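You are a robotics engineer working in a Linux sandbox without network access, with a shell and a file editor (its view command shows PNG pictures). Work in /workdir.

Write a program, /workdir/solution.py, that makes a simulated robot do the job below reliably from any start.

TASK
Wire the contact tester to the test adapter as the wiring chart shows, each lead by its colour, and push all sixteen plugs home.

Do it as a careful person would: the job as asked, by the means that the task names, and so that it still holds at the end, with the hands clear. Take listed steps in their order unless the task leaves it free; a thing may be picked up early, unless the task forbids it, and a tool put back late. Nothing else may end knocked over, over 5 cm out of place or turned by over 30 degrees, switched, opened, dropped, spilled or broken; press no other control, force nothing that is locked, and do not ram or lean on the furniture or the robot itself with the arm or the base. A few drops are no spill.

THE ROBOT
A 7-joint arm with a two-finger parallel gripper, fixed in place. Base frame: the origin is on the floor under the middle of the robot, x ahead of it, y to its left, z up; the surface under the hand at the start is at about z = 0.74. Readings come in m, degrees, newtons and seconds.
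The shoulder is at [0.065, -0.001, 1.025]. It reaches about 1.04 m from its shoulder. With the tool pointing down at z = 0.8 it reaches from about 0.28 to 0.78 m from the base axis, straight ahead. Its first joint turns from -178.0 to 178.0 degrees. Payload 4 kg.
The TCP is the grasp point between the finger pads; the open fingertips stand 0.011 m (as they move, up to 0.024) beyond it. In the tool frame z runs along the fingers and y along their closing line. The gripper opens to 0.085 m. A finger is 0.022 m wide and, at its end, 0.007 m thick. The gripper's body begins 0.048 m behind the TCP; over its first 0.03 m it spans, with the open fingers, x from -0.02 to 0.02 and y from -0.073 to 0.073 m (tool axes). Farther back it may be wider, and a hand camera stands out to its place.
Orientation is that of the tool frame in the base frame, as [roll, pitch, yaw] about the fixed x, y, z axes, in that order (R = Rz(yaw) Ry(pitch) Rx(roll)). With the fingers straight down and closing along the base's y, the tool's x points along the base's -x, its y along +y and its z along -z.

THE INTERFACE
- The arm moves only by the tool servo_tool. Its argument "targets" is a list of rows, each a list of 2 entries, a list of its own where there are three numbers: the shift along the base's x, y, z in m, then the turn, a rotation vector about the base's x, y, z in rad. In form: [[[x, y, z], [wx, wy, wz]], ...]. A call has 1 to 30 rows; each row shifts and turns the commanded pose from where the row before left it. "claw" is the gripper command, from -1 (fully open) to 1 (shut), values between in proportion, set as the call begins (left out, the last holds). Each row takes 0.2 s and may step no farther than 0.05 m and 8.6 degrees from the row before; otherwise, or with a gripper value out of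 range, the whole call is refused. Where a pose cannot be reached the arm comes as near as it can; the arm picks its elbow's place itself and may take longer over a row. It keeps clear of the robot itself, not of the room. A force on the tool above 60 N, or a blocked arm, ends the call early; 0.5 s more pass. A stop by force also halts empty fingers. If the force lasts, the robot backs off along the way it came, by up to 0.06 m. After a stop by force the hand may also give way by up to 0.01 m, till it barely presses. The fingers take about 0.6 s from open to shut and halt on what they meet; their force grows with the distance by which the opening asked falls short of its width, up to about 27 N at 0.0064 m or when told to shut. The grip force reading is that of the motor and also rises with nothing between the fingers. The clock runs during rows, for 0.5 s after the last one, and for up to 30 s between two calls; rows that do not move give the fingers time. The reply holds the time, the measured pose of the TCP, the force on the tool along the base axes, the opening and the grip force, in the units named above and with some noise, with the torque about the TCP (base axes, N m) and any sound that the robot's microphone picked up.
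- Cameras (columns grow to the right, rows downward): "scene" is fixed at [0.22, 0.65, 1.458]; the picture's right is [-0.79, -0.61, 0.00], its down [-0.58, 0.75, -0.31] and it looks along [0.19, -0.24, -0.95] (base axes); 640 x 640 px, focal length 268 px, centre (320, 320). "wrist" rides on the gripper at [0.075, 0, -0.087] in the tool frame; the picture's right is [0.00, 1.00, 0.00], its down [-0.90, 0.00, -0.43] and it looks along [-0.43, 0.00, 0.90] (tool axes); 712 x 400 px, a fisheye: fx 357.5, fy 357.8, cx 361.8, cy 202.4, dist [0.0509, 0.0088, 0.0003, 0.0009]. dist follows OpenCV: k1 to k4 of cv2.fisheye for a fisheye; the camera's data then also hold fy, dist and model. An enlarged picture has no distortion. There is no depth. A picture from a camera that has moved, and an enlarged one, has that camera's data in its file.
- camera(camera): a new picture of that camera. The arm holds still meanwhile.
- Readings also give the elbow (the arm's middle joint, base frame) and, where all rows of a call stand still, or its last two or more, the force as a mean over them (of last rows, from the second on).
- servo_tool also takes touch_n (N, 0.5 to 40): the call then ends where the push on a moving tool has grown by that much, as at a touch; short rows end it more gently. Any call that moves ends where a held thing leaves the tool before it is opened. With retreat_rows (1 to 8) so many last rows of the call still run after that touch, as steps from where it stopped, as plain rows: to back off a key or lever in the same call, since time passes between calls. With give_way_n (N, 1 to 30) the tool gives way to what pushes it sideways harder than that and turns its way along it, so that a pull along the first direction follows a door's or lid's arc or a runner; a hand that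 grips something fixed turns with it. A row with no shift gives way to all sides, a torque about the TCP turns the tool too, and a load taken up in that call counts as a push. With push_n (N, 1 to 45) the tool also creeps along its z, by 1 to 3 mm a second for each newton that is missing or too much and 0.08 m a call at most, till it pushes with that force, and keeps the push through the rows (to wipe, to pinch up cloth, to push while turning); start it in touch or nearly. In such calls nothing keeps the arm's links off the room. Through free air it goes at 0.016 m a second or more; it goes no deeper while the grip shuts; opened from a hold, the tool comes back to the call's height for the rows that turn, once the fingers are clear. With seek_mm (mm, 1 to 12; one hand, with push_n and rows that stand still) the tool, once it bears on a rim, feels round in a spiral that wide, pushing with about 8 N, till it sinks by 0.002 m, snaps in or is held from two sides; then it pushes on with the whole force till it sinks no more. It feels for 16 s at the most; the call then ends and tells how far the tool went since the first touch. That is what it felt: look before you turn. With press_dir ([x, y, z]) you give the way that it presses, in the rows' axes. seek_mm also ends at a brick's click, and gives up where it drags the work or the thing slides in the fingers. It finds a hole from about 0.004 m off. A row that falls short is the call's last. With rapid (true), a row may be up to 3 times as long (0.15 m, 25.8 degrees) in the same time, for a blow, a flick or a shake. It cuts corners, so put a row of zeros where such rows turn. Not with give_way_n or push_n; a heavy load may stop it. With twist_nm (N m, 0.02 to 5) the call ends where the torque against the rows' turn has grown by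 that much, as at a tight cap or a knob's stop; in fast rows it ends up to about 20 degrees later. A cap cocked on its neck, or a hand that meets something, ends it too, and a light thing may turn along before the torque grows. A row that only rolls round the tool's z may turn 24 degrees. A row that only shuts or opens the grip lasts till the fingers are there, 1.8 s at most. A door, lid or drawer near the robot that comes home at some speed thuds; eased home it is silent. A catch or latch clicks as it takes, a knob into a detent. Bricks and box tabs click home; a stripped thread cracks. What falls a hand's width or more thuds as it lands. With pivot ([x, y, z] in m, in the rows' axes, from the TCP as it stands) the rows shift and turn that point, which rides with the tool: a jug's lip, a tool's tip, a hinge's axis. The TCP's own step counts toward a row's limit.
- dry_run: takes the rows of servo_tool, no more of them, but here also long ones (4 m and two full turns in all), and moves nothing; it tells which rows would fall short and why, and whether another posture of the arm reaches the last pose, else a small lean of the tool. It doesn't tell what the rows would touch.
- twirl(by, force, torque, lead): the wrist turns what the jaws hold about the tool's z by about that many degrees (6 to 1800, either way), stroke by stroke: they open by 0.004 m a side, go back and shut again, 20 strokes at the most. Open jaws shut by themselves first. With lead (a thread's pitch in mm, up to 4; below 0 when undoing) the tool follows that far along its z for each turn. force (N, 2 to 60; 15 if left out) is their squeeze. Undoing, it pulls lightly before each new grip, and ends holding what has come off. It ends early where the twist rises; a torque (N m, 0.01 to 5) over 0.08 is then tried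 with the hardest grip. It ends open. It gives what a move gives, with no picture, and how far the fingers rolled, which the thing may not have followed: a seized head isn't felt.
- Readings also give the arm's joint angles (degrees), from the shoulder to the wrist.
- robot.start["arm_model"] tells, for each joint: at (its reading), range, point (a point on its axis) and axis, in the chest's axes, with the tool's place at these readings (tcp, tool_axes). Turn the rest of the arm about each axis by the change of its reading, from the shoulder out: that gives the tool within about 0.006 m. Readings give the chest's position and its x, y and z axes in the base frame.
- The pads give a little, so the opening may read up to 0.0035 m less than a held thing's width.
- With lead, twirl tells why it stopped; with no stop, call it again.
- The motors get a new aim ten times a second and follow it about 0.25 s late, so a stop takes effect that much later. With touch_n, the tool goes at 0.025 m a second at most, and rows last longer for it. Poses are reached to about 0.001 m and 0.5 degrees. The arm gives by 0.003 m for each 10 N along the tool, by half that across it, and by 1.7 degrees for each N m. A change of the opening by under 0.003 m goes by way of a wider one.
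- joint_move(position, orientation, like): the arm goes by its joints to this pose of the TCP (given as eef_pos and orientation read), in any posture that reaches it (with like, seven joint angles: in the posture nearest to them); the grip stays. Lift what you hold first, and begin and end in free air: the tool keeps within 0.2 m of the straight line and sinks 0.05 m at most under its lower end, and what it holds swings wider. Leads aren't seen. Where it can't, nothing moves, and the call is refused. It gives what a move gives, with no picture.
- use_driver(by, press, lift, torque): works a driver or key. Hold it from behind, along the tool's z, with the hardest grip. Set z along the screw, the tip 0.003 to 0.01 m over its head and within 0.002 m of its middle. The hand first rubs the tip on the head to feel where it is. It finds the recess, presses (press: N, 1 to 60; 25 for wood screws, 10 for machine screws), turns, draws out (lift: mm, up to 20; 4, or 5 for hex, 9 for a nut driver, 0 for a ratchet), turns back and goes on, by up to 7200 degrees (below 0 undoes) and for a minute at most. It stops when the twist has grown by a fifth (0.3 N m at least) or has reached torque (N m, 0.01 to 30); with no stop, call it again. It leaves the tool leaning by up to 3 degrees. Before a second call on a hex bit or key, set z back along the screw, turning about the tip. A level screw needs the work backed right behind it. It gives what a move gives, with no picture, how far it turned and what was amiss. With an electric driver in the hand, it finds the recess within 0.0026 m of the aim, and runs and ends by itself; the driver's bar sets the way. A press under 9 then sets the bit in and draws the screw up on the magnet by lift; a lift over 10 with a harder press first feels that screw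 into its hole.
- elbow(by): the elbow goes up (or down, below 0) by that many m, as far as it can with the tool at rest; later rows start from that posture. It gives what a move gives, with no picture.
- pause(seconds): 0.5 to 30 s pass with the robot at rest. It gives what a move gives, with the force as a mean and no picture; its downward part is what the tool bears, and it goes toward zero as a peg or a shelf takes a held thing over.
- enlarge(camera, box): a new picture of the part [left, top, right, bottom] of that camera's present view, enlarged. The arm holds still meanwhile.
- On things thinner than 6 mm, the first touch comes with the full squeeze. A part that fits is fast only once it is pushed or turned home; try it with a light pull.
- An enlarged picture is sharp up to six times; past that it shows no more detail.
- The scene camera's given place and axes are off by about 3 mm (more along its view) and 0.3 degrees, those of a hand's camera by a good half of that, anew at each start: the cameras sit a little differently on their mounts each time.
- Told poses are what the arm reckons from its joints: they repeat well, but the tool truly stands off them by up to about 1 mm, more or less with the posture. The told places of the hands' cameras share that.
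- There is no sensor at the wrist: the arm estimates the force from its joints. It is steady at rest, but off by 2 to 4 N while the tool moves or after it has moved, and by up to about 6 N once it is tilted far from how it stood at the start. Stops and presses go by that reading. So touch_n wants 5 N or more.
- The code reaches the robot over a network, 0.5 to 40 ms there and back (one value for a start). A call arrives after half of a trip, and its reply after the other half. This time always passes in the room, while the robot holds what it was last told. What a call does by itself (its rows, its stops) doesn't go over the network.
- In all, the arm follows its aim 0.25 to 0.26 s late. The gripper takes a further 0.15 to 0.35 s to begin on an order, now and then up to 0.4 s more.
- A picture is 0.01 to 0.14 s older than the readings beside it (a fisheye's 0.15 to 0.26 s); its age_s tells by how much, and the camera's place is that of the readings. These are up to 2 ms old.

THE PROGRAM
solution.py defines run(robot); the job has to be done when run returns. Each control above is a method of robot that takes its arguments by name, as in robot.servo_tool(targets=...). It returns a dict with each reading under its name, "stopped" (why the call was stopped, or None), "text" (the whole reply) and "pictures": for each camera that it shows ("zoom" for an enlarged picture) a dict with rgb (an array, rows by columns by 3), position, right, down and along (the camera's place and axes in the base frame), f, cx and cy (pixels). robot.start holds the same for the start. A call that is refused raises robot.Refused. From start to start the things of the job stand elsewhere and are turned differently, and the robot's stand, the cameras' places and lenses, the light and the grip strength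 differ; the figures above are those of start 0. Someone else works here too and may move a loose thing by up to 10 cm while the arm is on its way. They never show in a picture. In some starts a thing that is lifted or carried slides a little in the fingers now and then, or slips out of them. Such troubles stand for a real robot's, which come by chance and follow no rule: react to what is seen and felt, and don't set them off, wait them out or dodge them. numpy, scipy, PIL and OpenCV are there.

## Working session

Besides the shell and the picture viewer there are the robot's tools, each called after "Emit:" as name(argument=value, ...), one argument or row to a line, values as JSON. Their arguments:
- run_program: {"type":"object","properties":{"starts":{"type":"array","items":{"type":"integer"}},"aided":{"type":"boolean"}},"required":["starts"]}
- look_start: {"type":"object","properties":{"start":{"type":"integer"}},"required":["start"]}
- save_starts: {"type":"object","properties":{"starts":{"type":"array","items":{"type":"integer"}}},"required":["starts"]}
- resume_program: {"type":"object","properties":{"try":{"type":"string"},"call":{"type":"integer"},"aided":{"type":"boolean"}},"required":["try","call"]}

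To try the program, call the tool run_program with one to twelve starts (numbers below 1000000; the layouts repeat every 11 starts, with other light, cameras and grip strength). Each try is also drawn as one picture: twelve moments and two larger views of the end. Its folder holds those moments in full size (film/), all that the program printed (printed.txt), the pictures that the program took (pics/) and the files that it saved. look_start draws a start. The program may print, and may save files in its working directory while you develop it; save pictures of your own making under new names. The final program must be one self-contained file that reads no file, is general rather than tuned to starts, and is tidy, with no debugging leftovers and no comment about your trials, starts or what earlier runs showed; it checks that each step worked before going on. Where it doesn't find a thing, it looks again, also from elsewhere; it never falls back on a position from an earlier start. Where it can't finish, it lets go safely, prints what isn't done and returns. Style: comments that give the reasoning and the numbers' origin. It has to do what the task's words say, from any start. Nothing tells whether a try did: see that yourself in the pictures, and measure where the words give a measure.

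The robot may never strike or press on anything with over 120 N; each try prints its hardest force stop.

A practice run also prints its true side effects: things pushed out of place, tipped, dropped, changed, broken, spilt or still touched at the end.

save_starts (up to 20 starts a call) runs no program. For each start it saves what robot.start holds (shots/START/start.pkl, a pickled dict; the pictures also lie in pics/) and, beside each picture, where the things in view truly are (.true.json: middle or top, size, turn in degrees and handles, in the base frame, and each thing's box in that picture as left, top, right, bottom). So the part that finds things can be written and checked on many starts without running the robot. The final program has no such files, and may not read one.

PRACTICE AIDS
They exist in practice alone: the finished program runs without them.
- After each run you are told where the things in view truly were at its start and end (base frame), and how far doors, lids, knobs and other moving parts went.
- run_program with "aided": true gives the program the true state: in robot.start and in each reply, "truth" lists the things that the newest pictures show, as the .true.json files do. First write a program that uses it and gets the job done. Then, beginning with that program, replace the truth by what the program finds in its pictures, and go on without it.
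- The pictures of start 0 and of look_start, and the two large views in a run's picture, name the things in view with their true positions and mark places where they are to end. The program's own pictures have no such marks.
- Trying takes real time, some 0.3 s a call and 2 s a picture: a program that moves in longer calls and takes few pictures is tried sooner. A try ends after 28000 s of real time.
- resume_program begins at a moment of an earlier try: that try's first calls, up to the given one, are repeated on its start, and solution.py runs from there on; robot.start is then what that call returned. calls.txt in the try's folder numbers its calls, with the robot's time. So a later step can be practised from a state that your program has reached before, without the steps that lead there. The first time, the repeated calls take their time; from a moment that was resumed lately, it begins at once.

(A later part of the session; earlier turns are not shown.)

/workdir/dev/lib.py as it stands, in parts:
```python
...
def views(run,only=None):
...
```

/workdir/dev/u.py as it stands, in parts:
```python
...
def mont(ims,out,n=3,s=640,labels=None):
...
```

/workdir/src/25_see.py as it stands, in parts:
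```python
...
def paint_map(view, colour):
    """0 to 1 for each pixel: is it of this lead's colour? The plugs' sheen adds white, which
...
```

```bash
cd /workdir && cat src/50_work.py src/90_dev.py dev/e6.py dev/lib.py dev/u.py dev/show.sh
```

```text
# ---------------------------------------------------------------------------
# Handling plugs
# ---------------------------------------------------------------------------
# A plug lies level but goes in upright, so it has to be held nearly along the fingers. At 30
# degrees the block under the gripper still clears the mat by 17 mm, and once the pin points
# down the camera clears the plugs that already stand in their sockets.
WORK_PITCH = 30
PICK_OPENING = 0.024    # 5 mm of play beside a plug, and room to its twin 40 mm away
OVER_WIRES = 0.145      # plugged wires arch up to about 0.12 above the mat
LEAD_REACH = 0.35       # between the plugs' tails; the wire is 0.40 long
SIDES = {"left": np.array([-0.13, -0.01, 0]), "right": np.array([0.45, -0.01, 0])}


def grip_point(pitch):
    """The tool-frame place of the middle of a plug's body, held with its axis `pitch` degrees
    from the tool's z toward x. The pads' leading corner reaches 5 mm past the axis, which is
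    1.5 mm short of the mat, and their tips stay 4 mm behind the body's front."""
    c, s = np.cos(np.radians(pitch)), np.sin(np.radians(pitch))
    x = -0.0075 * np.clip(3 * c, -1, 1) * np.sign(s)
    z = fingertip(2 * BODY_SIDE) - (0.005 - (0.011 - abs(x)) * abs(c)) / abs(s)
    return np.stack([x + 0.002 * s, 0 * x, z + 0.002 * c], axis=-1)


class Worker:
    def __init__(self, arm):
        self.arm = arm
        self.plugged = {}       # socket name: colour
        self.views = []         # the latest views of the place being worked at
        self.held = None        # the plug in the fingers, in the tool frame

    def standing(self):
        """Points on the plugs that stand in their sockets."""
        shape = np.column_stack(grid([-0.006, 0.006], [-0.006, 0.006], [0.015, 0.03, 0.045]))
        return np.vstack([np.zeros((0, 3))] + [SOCKETS[name] + shape for name in self.plugged])

    # ----- getting about -----

    def route(self, p, R, height=OVER_WIRES, point=None):
        """Stations to a tool pose: up, across with `point` (the fingertips if None) at that
        height or more, and down. If the straight way isn't free, it bends toward the robot."""
        arm = self.arm
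        point = fingertip(0) * UP if point is None else point
        ends = [(q + UP * max(0, height - (q + Q @ point)[2]), Q) for q, Q in (arm.aim, (p, R))]
        across = arm.path(ends[1:], point, start=ends[0])
        options = []
        for inward, up in itertools.product((0, 0.04, 0.08, 0.13, -0.05, -0.1), (0, 0.05)):
            vias = [(q + up * UP + inward * unit((arm.shoulder - q) * [1, 1, 0]), Q)
                    for q, Q in (across[len(across) // 4], across[len(across) * 3 // 4])]
            stations = [ends[0]] + (vias if inward or up else []) + [ends[1]]
            ps, Rs = map(np.array, zip(*arm.path(stations[1:], point, start=ends[0])))
            room = min(arm.ease(ps, Rs).min() + 0.1, (clearance(ps, Rs, arm.opening).min() - 0.005) / 0.01)
            options.append((room, stations))
            if room > 0:
                break
        room, stations = max(options, key=lambda option: option[0])
        if room < 0: log("ROUTE tight", room)  #D
        return stations + [(p, R)]

    def go(self, p, R, height=OVER_WIRES, point=None, **options):
        point = fingertip(0) * UP if point is None else point
        self.arm.travel(self.route(p, R, height, point), point, **options)

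    def survey(self, target, sight=-UP, distance=0.37):
        """Two views of a place, 9 cm apart, looking as nearly along `sight` as the arm can."""
        arm = self.arm
        heading, dip = grid(np.arange(-60, 250, 10.0), np.arange(30, 101, 5.0))
        R = tool_axes(heading, dip)
        p = arm.viewpoint(target, distance, R, above=11)[0]
        looking = unit(target - p - R @ arm.mount[0])
        # Shifted both across and along the picture, so that edges of any direction give depth.
        shift = 0.04 * R[..., 1] + 0.02 * level(heading)
        ease = np.minimum(arm.ease(p - shift, R), arm.ease(p + shift, R))
        room = np.minimum(clearance(p - shift, R, FULL_OPENING), clearance(p + shift, R, FULL_OPENING))
        roll = abs(arm.posture(p, R)[1][6] - arm.posture(*arm.aim)[1][6])
        cost = (np.degrees(np.arccos(looking @ unit(sight))) / 10 + roll / 90 - ease
                + 1.5 * abs(np.sin(np.radians(heading))) + 100 * ((ease < 0.1) | (room < 0.02)))
        i = cost.argmin()
        log("survey", target, heading[i], dip[i], cost[i])  #D
        self.views = []
        for place in sorted([p[i] - shift[i], p[i] + shift[i]], key=lambda q: norm(q - arm.aim[0])):
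            self.go(place, R[i], opening=FULL_OPENING)
            self.views.append(arm.look(target))
        return self.views

    # ----- picking up -----

    def plan_grasp(self, plug, clutter):
        """The best tool pose for a plug. The working grip is preferred; failing that any will
        do, even askew (the closing pads turn the plug) or leaning sideways."""
        arm = self.arm
        steep = abs(plug.axis[2]) > 0.5
        pitch, skew, lean, lift = grid(
            [WORK_PITCH, 35, 45, 60, 75, 90, 105, 120, 135, -60, -75, -90, -105, -120, -135],
            [0, -15, 15, -28, 28, -40, 40],
            np.arange(-180, 180, 20) if steep else [0, -10, 10, -20, 20], [0, 0.002, 0.0045])
        down = turn(np.radians(lean)[:, None] * plug.axis) @ unit(
            np.cross(np.cross(UP + 1e-3 * EX, plug.axis), plug.axis))
        ahead = turn(np.radians(skew)[:, None] * down) @ plug.axis
        a = np.radians(abs(pitch))[:, None]
        z = ahead * np.cos(a) + down * np.sin(a)
        x = (ahead * np.sin(a) - down * np.cos(a)) * np.sign(pitch)[:, None]
        R = np.stack([x, np.cross(z, x), z], axis=-1)
        p = plug.centre - lift[:, None] * down - np.einsum("nij,nj->ni", R, grip_point(pitch))
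        opening = PICK_OPENING + 0.00035 * abs(skew)
        ease = arm.ease(p, R)
        working = (pitch > 0) & (pitch < 40) & (skew == 0) & (lift < 0.003)
        cost = (np.where(working, (pitch - WORK_PITCH) / 5, 4 + abs(abs(pitch) - 70) / 30)
                + 1.5 * (pitch < 0) + (skew / 18) ** 2 + lift / 0.0015 + 2 * (1 - ease)
                + (0 if steep else abs(lean) / 5))
        ok = np.nonzero((ease > 0.05) & (z[:, 2] < -0.3))[0]
        wires, plugs = (points[norm(points - plug.centre) < 0.15] for points in clutter.around(plug))
        for width in np.unique(opening[ok]):
            i = ok[opening[ok] == width]
            cost[i] += 100 * (clearance(p[i], R[i], width) < 0.0005)
            i = i[cost[i] < 100]
            boxes = hand_boxes(width)
            between = (-0.011, -width / 2 - 0.007, -0.014, 0.011, width / 2 + 0.007, 0.024)
            cost[i] += np.minimum(crowding(p[i], R[i], boxes, plugs), 20) * 0.7
            cost[i] += np.minimum(crowding(p[i], R[i], between, wires), 6) * 0.7
            cost[i] += 100 * crowding(p[i], R[i], boxes, self.standing())
        if not len(ok) or cost[ok].min() >= 100:
            return None
        i = ok[cost[ok].argmin()]
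        log("  grasp", plug, "pitch", pitch[i], "skew", skew[i], "lean", lean[i], "lift", lift[i], "ease", ease[i], "cost", cost[i])  #D
        return Grasp(cost[i], p[i], R[i], opening[i], pitch[i])

    def pick(self, colour, plug, clutter):
        """Takes a plug that the survey found, after a last look from just above it."""
        arm = self.arm
        grasp = self.plan_grasp(settled(plug), clutter)
        self.go(grasp.p + 0.055 * UP, grasp.R, opening=0.05)
        close = arm.look(plug.centre, 260)
        plug = refine_plug(plug_scorer(self.views + [close], colour), plug)
        still = plug_scorer([close], colour)(plug.centre[None], plug.axis[None], 1)[0]
        log("  close", plug, still)  #D
        if still < 0.3 or plug.score < 0.35:
            raise Trouble("the plug is no longer where it was seen")
        grasp = self.plan_grasp(settled(plug), clutter)
        if grasp is None:
            raise Trouble("the fingers can't get at the plug")
        self.go(grasp.p + 0.018 * UP, grasp.R, height=plug.centre[2] + 0.03, opening=grasp.opening)
        self.close_on(grasp, settled(plug))

    def close_on(self, grasp, plug):
        arm = self.arm
        if arm.move(grasp.p, grasp.R, step=0.004, touch_n=6):
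            short = (arm.pose[0] - grasp.p)[2]
            log("  touched", short)  #D
            if short > 0.005:
                raise Trouble("something lies under the fingers")
            arm.move(arm.pose[0] + 0.001 * UP)
        arm.grip(0)
        log("  gripped", arm.opening, arm.pose[0] - grasp.p, arm.force, arm.joints)  #D
        if not self.holding():
            raise Trouble("the fingers didn't close on the plug's body alone")
        held = plug.in_tool(*arm.pose)
        self.held = Plug(held.centre * [1, 0, 1], unit(held.axis * [1, 0, 1]))

    def holding(self):
        return abs(self.arm.opening - 2 * BODY_SIDE) < 0.0015

    def check_held(self, play=1.0):
        view = self.arm.look(self.arm.pose[0] + self.arm.pose[1] @ self.held.at(0.002), 220)
        held = measure_held(view, self.held, play)
        log("  held", (held.centre * 1000).round(1), pitch_of(held), held.score, "moved", ((held.at(PIN_END) - self.held.at(PIN_END)) * 1000).round(1), pitch_of(held) - pitch_of(self.held))  #D
        self.held = held
        return view

    # ----- changing the grip -----

    def plan_rest(self, plug, clutter, anchor):
        """Where to lay the held plug so that the working grip can take it: a free spot that
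        bends its wire little. Returns the tool pose for that, and the plug as it will lie."""
        arm, held = self.arm, self.held
        xs = np.arange(-0.24, -0.05, 0.015) if plug.centre[0] < PANEL_MIDDLE[0] else np.arange(0.385, 0.57, 0.015)
        x, y, heading = grid(xs, np.arange(-0.15, 0.14, 0.015), np.arange(-50, 240, 10.0))
        centre, axis = np.column_stack([x, y, np.full_like(x, BODY_SIDE)]), level(heading)
        pitch = pitch_of(held)
        R = tool_axes(heading, np.full_like(x, abs(pitch))) * [np.sign(pitch), np.sign(pitch), 1]
        p = centre - R @ held.centre
        R2 = tool_axes(heading, np.full_like(x, WORK_PITCH))
        p2 = centre - R2 @ grip_point(WORK_PITCH)
        ease, ease2 = arm.ease(p, R), arm.ease(p2, R2)
        roll = abs(arm.posture(p, R)[1][6] - arm.posture(*arm.aim)[1][6])
        cost = (norm(centre - 0.09 * axis - plug.at(-0.09)) / 0.04 + roll / 90
                + abs(wrap(heading - heading_of(plug.axis))) / 60 + (1 - ease) + 2 * (1 - ease2)
                + 15 * (ease2 < 0.15))
        ok = ease > 0.05
        for s, gap in [(PIN_END, 0.015), (0, 0.03), (-0.06, 0.025)]:
            ok &= room_at(centre + s * axis + 0.03 * UP) > gap
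            ok &= (centre + s * axis)[:, 1] > MAT[1] + 0.03
        if anchor is not None:
            ok &= norm(centre - 0.06 * axis - anchor) < LEAD_REACH - 0.05
        ok = np.nonzero(ok)[0]
        ok = ok[np.argsort(cost[ok])[:600]]
        ok = ok[np.minimum(clearance(p[ok] + 0.004 * UP, R[ok], PICK_OPENING),
                           clearance(p2[ok] + 0.003 * UP, R2[ok], PICK_OPENING)) > 0.002]
        if not len(ok):
            raise Trouble("there is no place to lay the plug")
        wires, plugs = clutter.around(plug)
        flat = tool_axes(heading[ok], np.full(len(ok), 90.0))
        patch = (-0.028, -0.021, -0.02, 0.022, 0.021, 0.02)     # what the fingers sweep
        own = Plug(plug.at(-0.07), plug.axis).distance(wires) < 0.012   # this stretch comes along
        cost[ok] += np.sqrt(crowding(centre[ok], flat, patch, wires[~own])) * 1.5
        cost[ok] += np.sqrt(crowding(centre[ok], flat, (-0.05, -0.033, -0.02, 0.04, 0.033, 0.02), plugs)) * 2
        cost[ok] += np.sqrt(crowding(p2[ok], R2[ok], hand_boxes(PICK_OPENING), plugs)) * 3
        for poses in ((p, R), (p2, R2)):
            cost[ok] += 100 * crowding(poses[0][ok], poses[1][ok], hand_boxes(PICK_OPENING), self.standing())
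        i = ok[cost[ok].argmin()]
        log("  rest", Plug(centre[i], axis[i]), ease[i], ease2[i], cost[i])  #D
        return (p[i], R[i]), Plug(centre[i], axis[i]), ease2[i] >= 0.15

    def regrip(self, colour, plug, clutter, anchor):
        """Lays the held plug down and takes it again in the working grip. The fingers stay round
        it meanwhile, so its springy wire can't turn it. Returns False if it had to be let go."""
        arm = self.arm
        (p, R), lying, workable = self.plan_rest(plug, clutter, anchor)
        near = norm(lying.centre - plug.centre) < 0.25 and abs(plug.centre[0] - PANEL_MIDDLE[0]) > 0.19
        self.go(p + 0.01 * UP, R, height=0.045 if near else OVER_WIRES, point=self.held.centre, step=0.025)
        if arm.move(p, step=0.003, touch_n=6):
            arm.move(arm.pose[0] + 0.0007 * UP)
        if not self.holding():
            raise Trouble("the plug slipped out")
        pitch, self.held = pitch_of(self.held), None
        arm.grip(0.019)
        if pitch < 0 or not workable:
            return False
        pitches = np.linspace(pitch, WORK_PITCH, 2 + int(abs(pitch - WORK_PITCH) / 7))
        Rs = tool_axes(np.full_like(pitches, heading_of(lying.axis)), pitches)
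        ps = lying.centre + 0.002 * UP - np.einsum("nij,nj->ni", Rs, grip_point(pitches))
        arm.travel(list(zip(ps, Rs)))
        view = arm.look(lying.centre, 260)
        caged = measure_held(view, lying.in_tool(*view.tool), 2.0)
        shift = (view.tool[0] + view.tool[1] @ caged.centre - lying.centre)
        log("  caged", shift, pitch_of(caged), caged.score)  #D
        lying = Plug(lying.centre, lying.axis)
        self.close_on(Grasp(0, lying.centre - Rs[-1] @ grip_point(WORK_PITCH), Rs[-1], 0.019, WORK_PITCH), lying)
        return True

    # ----- plugging in -----

    def plan_stance(self, name):
        """Tool axes with the held plug upright over a socket. The hand leans toward its camera,
        so that side should be free of plugs and their wires."""
        arm, held = self.arm, self.held
        heading = np.arange(-180, 180, 5.0)
        R = tool_axes(heading, np.full_like(heading, 90 + pitch_of(held)))
        p = SOCKETS[name] - R @ held.at(BODY_HALF)
        ease = np.minimum(arm.ease(p, R), arm.ease(p + 0.11 * UP, R))
        roll = abs(arm.posture(p, R)[1][6] - arm.posture(*arm.aim)[1][6])
        boxes, standing = hand_boxes(PICK_OPENING), self.standing()
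        cost = (3 * (1 - ease) + roll / 120 + 2 * level(heading)[:, 1] + 100 * (ease < 0)
                + 100 * (clearance(p + 0.01 * UP, R, PICK_OPENING) < 0.005)
                + 5 * crowding(p, R, boxes, standing)
                + 0.5 * np.sqrt(crowding(p, R, boxes, standing + 0.03 * UP)))
        i = cost.argmin()
        log("  stance", name, heading[i], ease[i], cost[i])  #D
        return R[i]

    def pin_tip(self):
        p, R = self.arm.pose
        return p + R @ self.held.at(PIN_END)

    def insert(self, colour, name, anchor):
        arm, socket = self.arm, SOCKETS[name]
        R = self.plan_stance(name)
        tip = self.held.at(PIN_END)
        if anchor is not None:
            back = 1 if (socket[1] + anchor[1]) / 2 > -0.05 else -1
            for x in (anchor[0], (anchor[0] + socket[0]) / 2):
                via = np.array([x, 0.07 if back > 0 else -0.16, 0.2])
                log("  via", via, arm.ease(via - R @ tip, R))  #D
                if arm.ease(via - R @ tip, R) > 0:
                    self.go(via - R @ tip, R, point=tip, step=0.03, rest=0)
        self.go(socket + 0.07 * UP - R @ tip, R, point=tip, step=0.03)
        if not self.holding():
            raise Trouble("the plug slipped out")
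        arm.look(socket, 400)
        arm.move(socket + 0.016 * UP - R @ tip, R, step=0.02, rest=2)
        view = self.check_held(0.6)
        px = find_ring(view, socket, 0.004)
        if px is not None:
            socket = view.at_height(px, PANEL_Z)
        log("  ring", None if px is None else (socket - SOCKETS[name]) * 1000)  #D
        R = tool_axes(heading_of(R[:, 0]), 90 + pitch_of(self.held))
        tip = self.held.at(PIN_END)
        ahead = unit(R[:, 0] * [1, 1, 0])
        for a, b in [(0, 0), (1, 0), (-1, 0), (0, 1), (0, -1), (2, 0), (-2, 0)]:
            spot = socket + 0.0027 * (a * ahead + b * R[:, 1])
            arm.move(spot + 0.004 * UP - R @ tip, R, step=0.006, rest=1)
            error = (self.pin_tip() - spot) * [1, 1, 0]
            arm.move(arm.aim[0] - error - 0.012 * UP, step=0.003, touch_n=8)
            log("  peck", a, b, error * 1000, (self.pin_tip() - socket) * 1000, arm.force)  #D
            if self.pin_tip()[2] < PANEL_Z - 0.0035:
                break
            arm.move(arm.pose[0] + 0.004 * UP)
        else:
            raise Trouble("the pin didn't find its socket")
        depth = PANEL_Z - self.pin_tip()[2]
        arm.move(arm.pose[0] - (0.018 - depth + 0.016) * UP, step=0.003, touch_n=26)
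        log("  push", (self.pin_tip() - socket) * 1000, arm.force, arm.heard, bool(arm.reply["stopped"]), arm.opening)  #D
        home = "snap" in arm.heard
        arm.unload()
        arm.grip(PICK_OPENING)
        self.held = None
        self.plugged[name] = colour
        arm.move(arm.aim[0] - 0.05 * R[:, 2] + 0.01 * ahead, step=0.015)
        arm.look(socket, 300)
        arm.move(arm.aim[0] - 0.06 * R[:, 2] + 0.03 * UP, step=0.02)
        log("RESULT", colour, name, "home" if home else "NOT HOME")  #D

    def connect(self, colour, name, side, anchor):
        arm = self.arm
        for attempt in range(5):
            try:
                views = self.survey(SIDES[side])
                plugs = [plug for plug in find_plugs(views, colour)
                         if all(norm(plug.centre - SOCKETS[n] - 0.015 * UP) > 0.02 for n in self.plugged)]
                log(colour, name, plugs)  #D
                clutter = Clutter(views)
                plans = [(self.plan_grasp(settled(plug), clutter), plug) for plug in plugs]
                plans = [(grasp.cost, plug) for grasp, plug in plans if grasp]
                if not plans:
                    log("RESULT", colour, name, "NOT FOUND")  #D
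                    return False
                plug = min(plans, key=lambda plan: plan[0])[1]
                self.pick(colour, plug, clutter)
                if not 0 < pitch_of(self.held) < 40 and not self.regrip(colour, plug, clutter, anchor):
                    continue
                arm.move(arm.aim[0] + 0.03 * UP, step=0.015, rest=1)
                self.check_held()
                self.insert(colour, name, anchor)
                return True
            except Trouble as trouble:
                log("TROUBLE", trouble)  #D
                arm.grip(0.03)
                arm.move(arm.aim[0] + 0.03 * UP)
        log("RESULT", colour, name, "GAVE UP")  #D


Grasp = __import__("collections").namedtuple("Grasp", "cost p R opening pitch")


def settled(plug):
    """A plug that is nearly level at the height of the mat is taken to lie flat on it."""
    if abs(plug.centre[2] - BODY_SIDE) < 0.003 and abs(plug.axis[2]) < 0.15:
        return Plug(np.append(plug.centre[:2], BODY_SIDE), unit(plug.axis * [1, 1, 0]), plug.score)
    return plug


import time as _time, pickle as _pickle
np.set_printoptions(precision=4, suppress=True, linewidth=200, legacy="1.25")
_T0 = _time.time(); _ARM = [None]; _N = [0]; _VIEWS = []
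def log(*a):
    arm = _ARM[0]
    a = [round(float(x), 4) if isinstance(x, (float, np.floating)) else x for x in a]
    with open("log.txt", "a") as f:
        print("[%d %.0f/%.0f]" % (_N[0], arm.reply.get("time_s", 0) if arm else 0, _time.time() - _T0), *a, file=f)
def dump(name, *a):
    _pickle.dump(a, open(name + ".pkl", "wb"))
class _Count:
    def __init__(s, r): s._r = r; s.start = r.start; s.Refused = r.Refused
    def __getattr__(s, k):
        def f(**kw):
            _N[0] += 1
            r = getattr(s._r, k)(**kw)
            s.truth = r.get("truth")
            if r.get("stopped") and "as much as was asked" not in r["stopped"]: log("STOP", r["stopped"][:200])
            if "would fall short" in r: log("DRY", r["text"][:200])
            if "thud" in str(r.get("heard")): log("THUD")
            return r
        return f
_look = Arm.look
def _look2(self, target, size=400):
    v = _look(self, target, size)
    v.n = _N[0]
    with open("views.pkl", "ab") as f:
        _pickle.dump(dict(n=_N[0], f=v.f, cx=v.centre[0], cy=v.centre[1], place=v.place, axes=v.axes, tool=v.tool, opening=v.opening, truth=self.robot.truth, origin=self.origin, frame=self.frame, sum=int(v.rgb.sum())), f)
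    return v
Arm.look = _look2
_init = Arm.__init__
def _init2(self, robot):
    _init(self, _Count(robot)); _ARM[0] = self
    log("wall", _time.strftime("%H:%M:%S"))
Arm.__init__ = _init2
def run(robot):
    arm=Arm(robot)
    calibrate(arm,robot.start['pictures']['scene'])
    w=Worker(arm)
    for side in SIDES:
        vs=w.survey(SIDES[side])
        for c in PAINTS:
            t=_time.time();pl=find_plugs(vs,c);log(c,pl,_time.time()-t)
import glob, pickle, json, os, sys
_src=''.join(open(f).read() for f in sorted(glob.glob('/workdir/src/[1-8]*.py')))
open('/tmp/_all.py','w').write(_src)
exec(compile(_src,'/tmp/_all.py','exec'))
from u import mont, Image
np.set_printoptions(precision=4,suppress=True,linewidth=180,legacy='1.25')
def log(*a): pass
def dump(*a): pass
def views(run,only=None):
    "dict call number -> View of a try"
    run=glob.glob('/workdir/runs/*'+run)[0]
    fs=sorted(glob.glob(run+'/pics/*_zoom.json'),key=lambda f:int(os.path.basename(f).split('_')[0])); J=[json.load(open(f)) for f in fs]
    out={};k=0
    with open(run+'/views.pkl','rb') as f:
        while True:
            try: d=pickle.load(f)
            except EOFError: break
            pb=d['origin']+d['frame']@d['place']
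            while not (abs(J[k]['f']-d['f'])<.06 and abs(J[k]['cx']-d['cx'])<.06 and abs(J[k]['cy']-d['cy'])<.06 and norm(pb-J[k]['position'])<0.012): k+=1
            if only is None or d['n'] in only:
                d['rgb']=np.array(Image.open(fs[k][:-4]+'png').convert('RGB'))
                v=View(d,d['place'],d['axes']);v.tool=d['tool'];v.opening=d['opening'];v.d=d;v.n=d['n'];out[d['n']]=v
            k+=1
    return out
import numpy as np, json, cv2, pickle, glob
from PIL import Image
np.set_printoptions(precision=4,suppress=True,linewidth=160)
def load(path):
    d=json.load(open(path.replace('.png','.json')))
    for k in ('position','right','down','along','dist'):
        if k in d: d[k]=np.array(d[k],float)
    d['rgb']=np.array(Image.open(path).convert('RGB'))
    return d
def ray(p,uv):
    uv=np.asarray(uv,float)
    x=(uv[...,0]-p['cx'])/p['f']; y=(uv[...,1]-p['cy'])/p.get('fy',p['f'])
    if p.get('model')=='fisheye':
        rd=np.hypot(x,y)+1e-12; t=rd.copy(); k=p['dist']
        for _ in range(8): t=rd/(1+k[0]*t**2+k[1]*t**4+k[2]*t**6+k[3]*t**8)
        s=np.tan(t)/rd; x=x*s;y=y*s
    d=x[...,None]*p['right']+y[...,None]*p['down']+p['along']
    return d/np.linalg.norm(d,axis=-1,keepdims=True)
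def proj(p,P):
    d=np.asarray(P,float)-p['position']; x=d@p['right'];y=d@p['down'];z=d@p['along']
    if p.get('model')=='fisheye':
        r=np.hypot(x,y)+1e-12;t=np.arctan2(r,z);k=p['dist']
        s=t*(1+k[0]*t**2+k[1]*t**4+k[2]*t**6+k[3]*t**8)/r
    else: s=1/z
    return np.stack([p['cx']+p['f']*x*s,p['cy']+p.get('fy',p['f'])*y*s],-1)
def onz(p,uv,z):
    d=ray(p,uv); return p['position']+d*((z-p['position'][2])/d[...,2])[...,None]
def onplane(p,uv,o,n):
    d=ray(p,uv); return p['position']+d*(((np.array(o)-p['position'])@n)/(d@n))[...,None]
def tri(obs):
    A=np.zeros((3,3));b=np.zeros(3)
    for p,uv in obs:
        d=ray(p,uv);M=np.eye(3)-np.outer(d,d);A+=M;b+=M@p['position']
    return np.linalg.solve(A,b)
def mont(ims,out,n=3,s=640,labels=None):
    rows=(len(ims)+n-1)//n
    ims=[Image.open(i).convert('RGB') if isinstance(i,str) else Image.fromarray(i) for i in ims]
    ims=[i.resize((s,int(s*i.size[1]/i.size[0])),Image.LANCZOS) for i in ims]
    h=max(i.size[1] for i in ims)
    W=Image.new('RGB',(n*s,rows*h))
    for i,im in enumerate(ims):
        if labels:
            a=np.array(im);cv2.putText(a,str(labels[i]),(4,16),0,0.55,(0,0,0),3);cv2.putText(a,str(labels[i]),(4,16),0,0.55,(255,255,0),1);im=Image.fromarray(a)
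        W.paste(im,((i%n)*s,(i//n)*h))
    W.save(out)
#!/bin/bash
cd /workdir; d=$(ls -d runs/* | tail -1); cut -c1-${W:-330} $d/log.txt; cd dev; python3 -c "
from u import *
fs=[f for f in sorted(glob.glob('../$d/pics/*.png')) if '/000_' not in f]
mont(fs,'../pics/a.png',${1:-4},${2:-400},[f.split('/')[-1] for f in fs])"
```

View /workdir/start0/pics/000_scene.png

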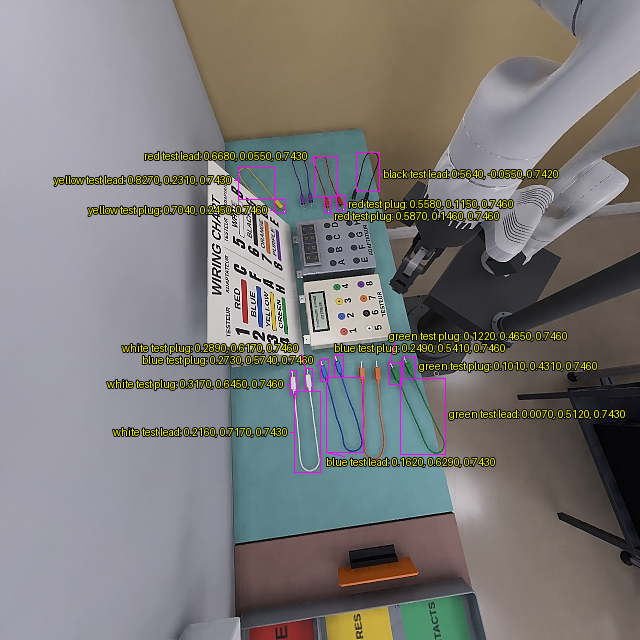

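```bash
cd /workdir/dev && python3 -c "
from lib import *
ims=[];L=[]
for r in ['009_start0','009_start3','009_start17']:
    V=views(r)
    for n,v in V.items(): ims.append(v.rgb);L.append(r+' %d'%n)
mont(ims,'../pics/a.png',4,480,L)
"; cat ../runs/009_start0/log.txt | cut -c1-400
```

```text
[0 0/0] wall 11:26:35
[3 7/9]    offs [-0.  -0.3 -0.  -0.  -0.   0. ]
[6 10/12]    offs [ 0.1 -1.9  0.  -0.2 -0.2 -0.1  0.2  0.2  0.1]
[9 14/16]    offs [-0.1 -3.2 -0.1 -0.2 -0.1 -0.1 -0.1  0.1  0.1  0.3  0.  -0. ]
[9 14/16] fingers [ 0.0738 -0.0009 -0.087 ] [ 0.0734  0.0008 -0.0867] 0.7004
[9 14/16]    offs [ 3.  -2.4  0.9 -0.2  0.3 -0.   0.   0.1  0.1  0.2 -0.4 -0. ]
[9 14/16] calib 41 0.1843 [0.2895 0.4679 0.7412] -45.144 [ 0.1698 -0.4929  0.2837]
[9 14/16] survey [-0.13 -0.01  0.  ] 40.0 75.0 0.3262
[13 18/21] red [] 0.0883
[13 18/22] blue [Plug([-87.3  62.    7.3] h11 up-7 s0.92), Plug([-80.3  22.9   5.8] h11 up-7 s0.90), Plug([-77.2  30.  -33.9] h28 up-41 s0.43), Plug([-83.2  76.  -46.4] h32 up-40 s0.41)] 0.1243
[13 18/22] yellow [] 0.042
[13 18/22] green [Plug([-107.5 -160.3    6.5] h13 up-1 s0.93), Plug([-117.  -121.6    6. ] h9 up-14 s0.92)] 0.1767
[13 18/22] white [Plug([-106.5  105.8    4.5] h4 up-6 s0.88), Plug([-107.5  144.7    7.3] h1 up1 s0.87), Plug([-107.1  153.    -9.4] h28 up-38 s0.63), Plug([-106.4  112.9  -14.4] h23 up-40 s0.62), Plug([ -1.5 -65.3  58.4] h121 up68 s0.48)] 0.3021
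[13 18/22] black [Plug([ 46.9 -69.5  39.8] h-42 up-61 s0.67)] 0.2134
[13 18/22] orange [Plug([-105.3  -35.5    6.9] h-5 up20 s0.93), Plug([-109.6  -75.3    6.3] h-7 up1 s0.92), Plug([-109.6  -81.5  -35.8] h16 up51 s0.47)] 0.162
[13 18/22] purple [] 0.0507
[13 18/23] survey [ 0.45 -0.01  0.  ] 0.0 75.0 -0.7317
[19 28/31] red [Plug([443.6 -15.7   7. ] h-178 up1 s0.94), Plug([444.9 -58.3   8.5] h-168 up7 s0.94)] 0.1296
[19 28/31] blue [] 0.0397
[19 28/31] yellow [Plug([436.7 174.    6.7] h-151 up3 s0.94), Plug([456.  138.9   6.7] h-151 up2 s0.94), Plug([453.  114.8 102.3] h55 up-47 s0.60)] 0.1216
[19 28/31] green [] 0.0398
[19 28/31] white [Plug([ 186.  -102.4   50.9] h-54 up26 s0.53), Plug([195.5  69.7  63.9] h76 up10 s0.51), Plug([217.2 -84.6  91.8] h-16 up55 s0.45), Plug([183.3 -21.7  47.9] h58 up23 s0.44), Plug([188.9 -82.9  50.7] h59 up13 s0.42), Plug([343.9  -3.   57.4] h-95 up23 s0.40)] 0.5432
[19 28/33] black [Plug([174.   61.6  61.4] h56 up45 s0.44)] 1.0347
[19 28/33] orange [] 0.0453
[19 28/33] purple [Plug([466.   60.6   7.5] h-179 up4 s0.93), Plug([471.   34.6   5.5] h180 up-3 s0.93), Plug([455.2  34.3  86.5] h178 up-21 s0.49)] 0.1208
```

View /workdir/pics/a.png

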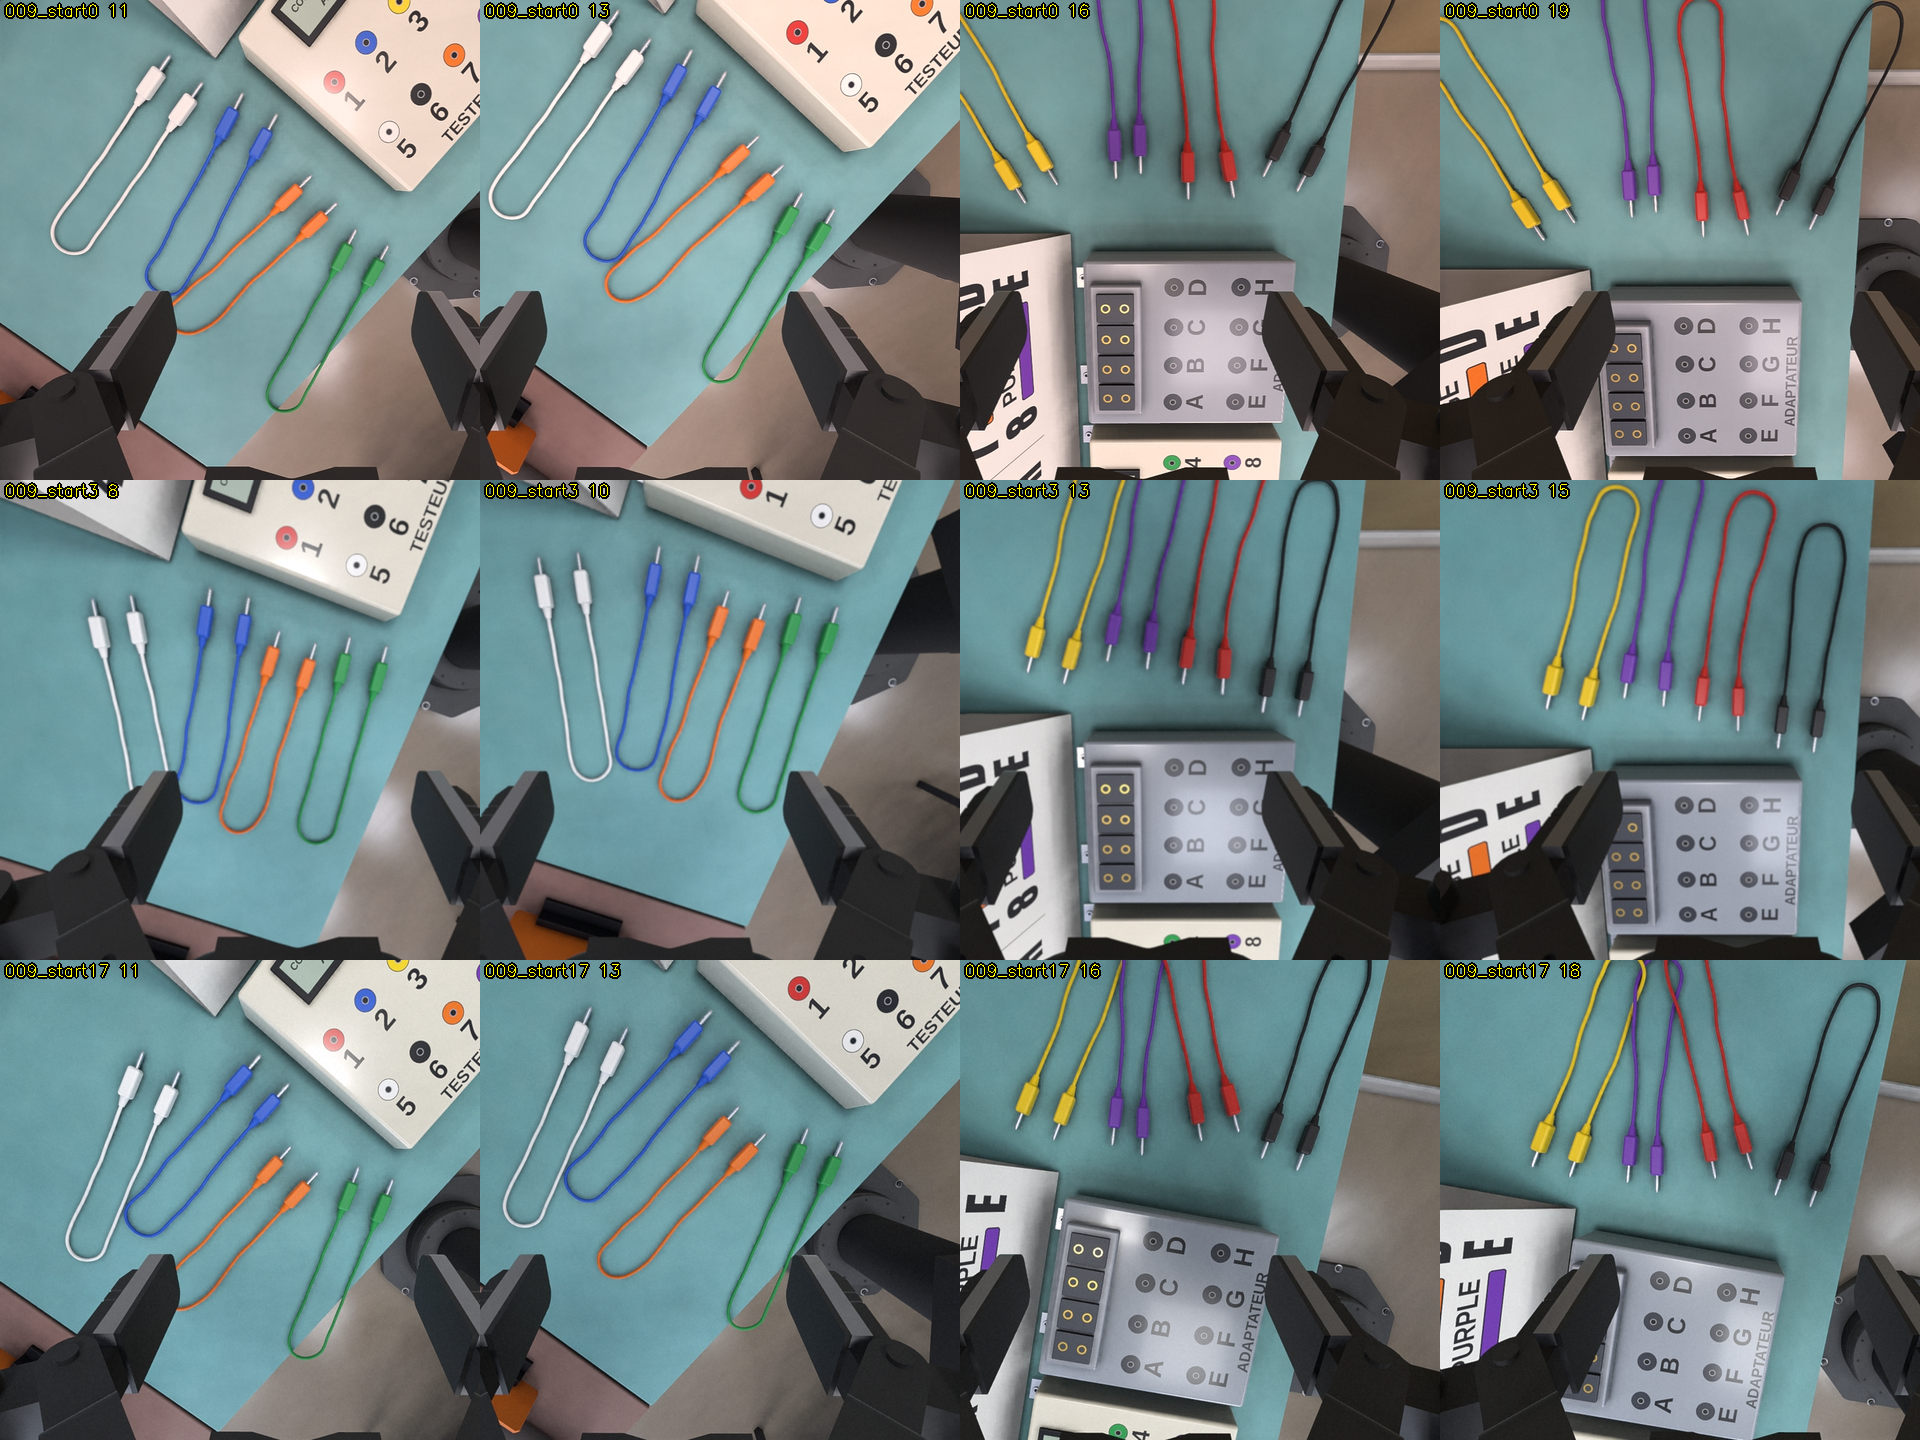

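```bash
cd /workdir/dev && python3 -c "
from lib import *
ims=[];L=[]
for r in ['009_start0','009_start3','009_start17']:
    V=list(views(r).values())
    for v,c in [(V[0],'white'),(V[2],'black'),(V[3],'black'),(V[3],'white')]:
        ims.append((np.dstack([paint_map(v,c)]*3)*255).astype(np.uint8));L.append(r+c)
mont(ims,'../pics/a.png',4,400,L)
"
```

```text
(no output)
```

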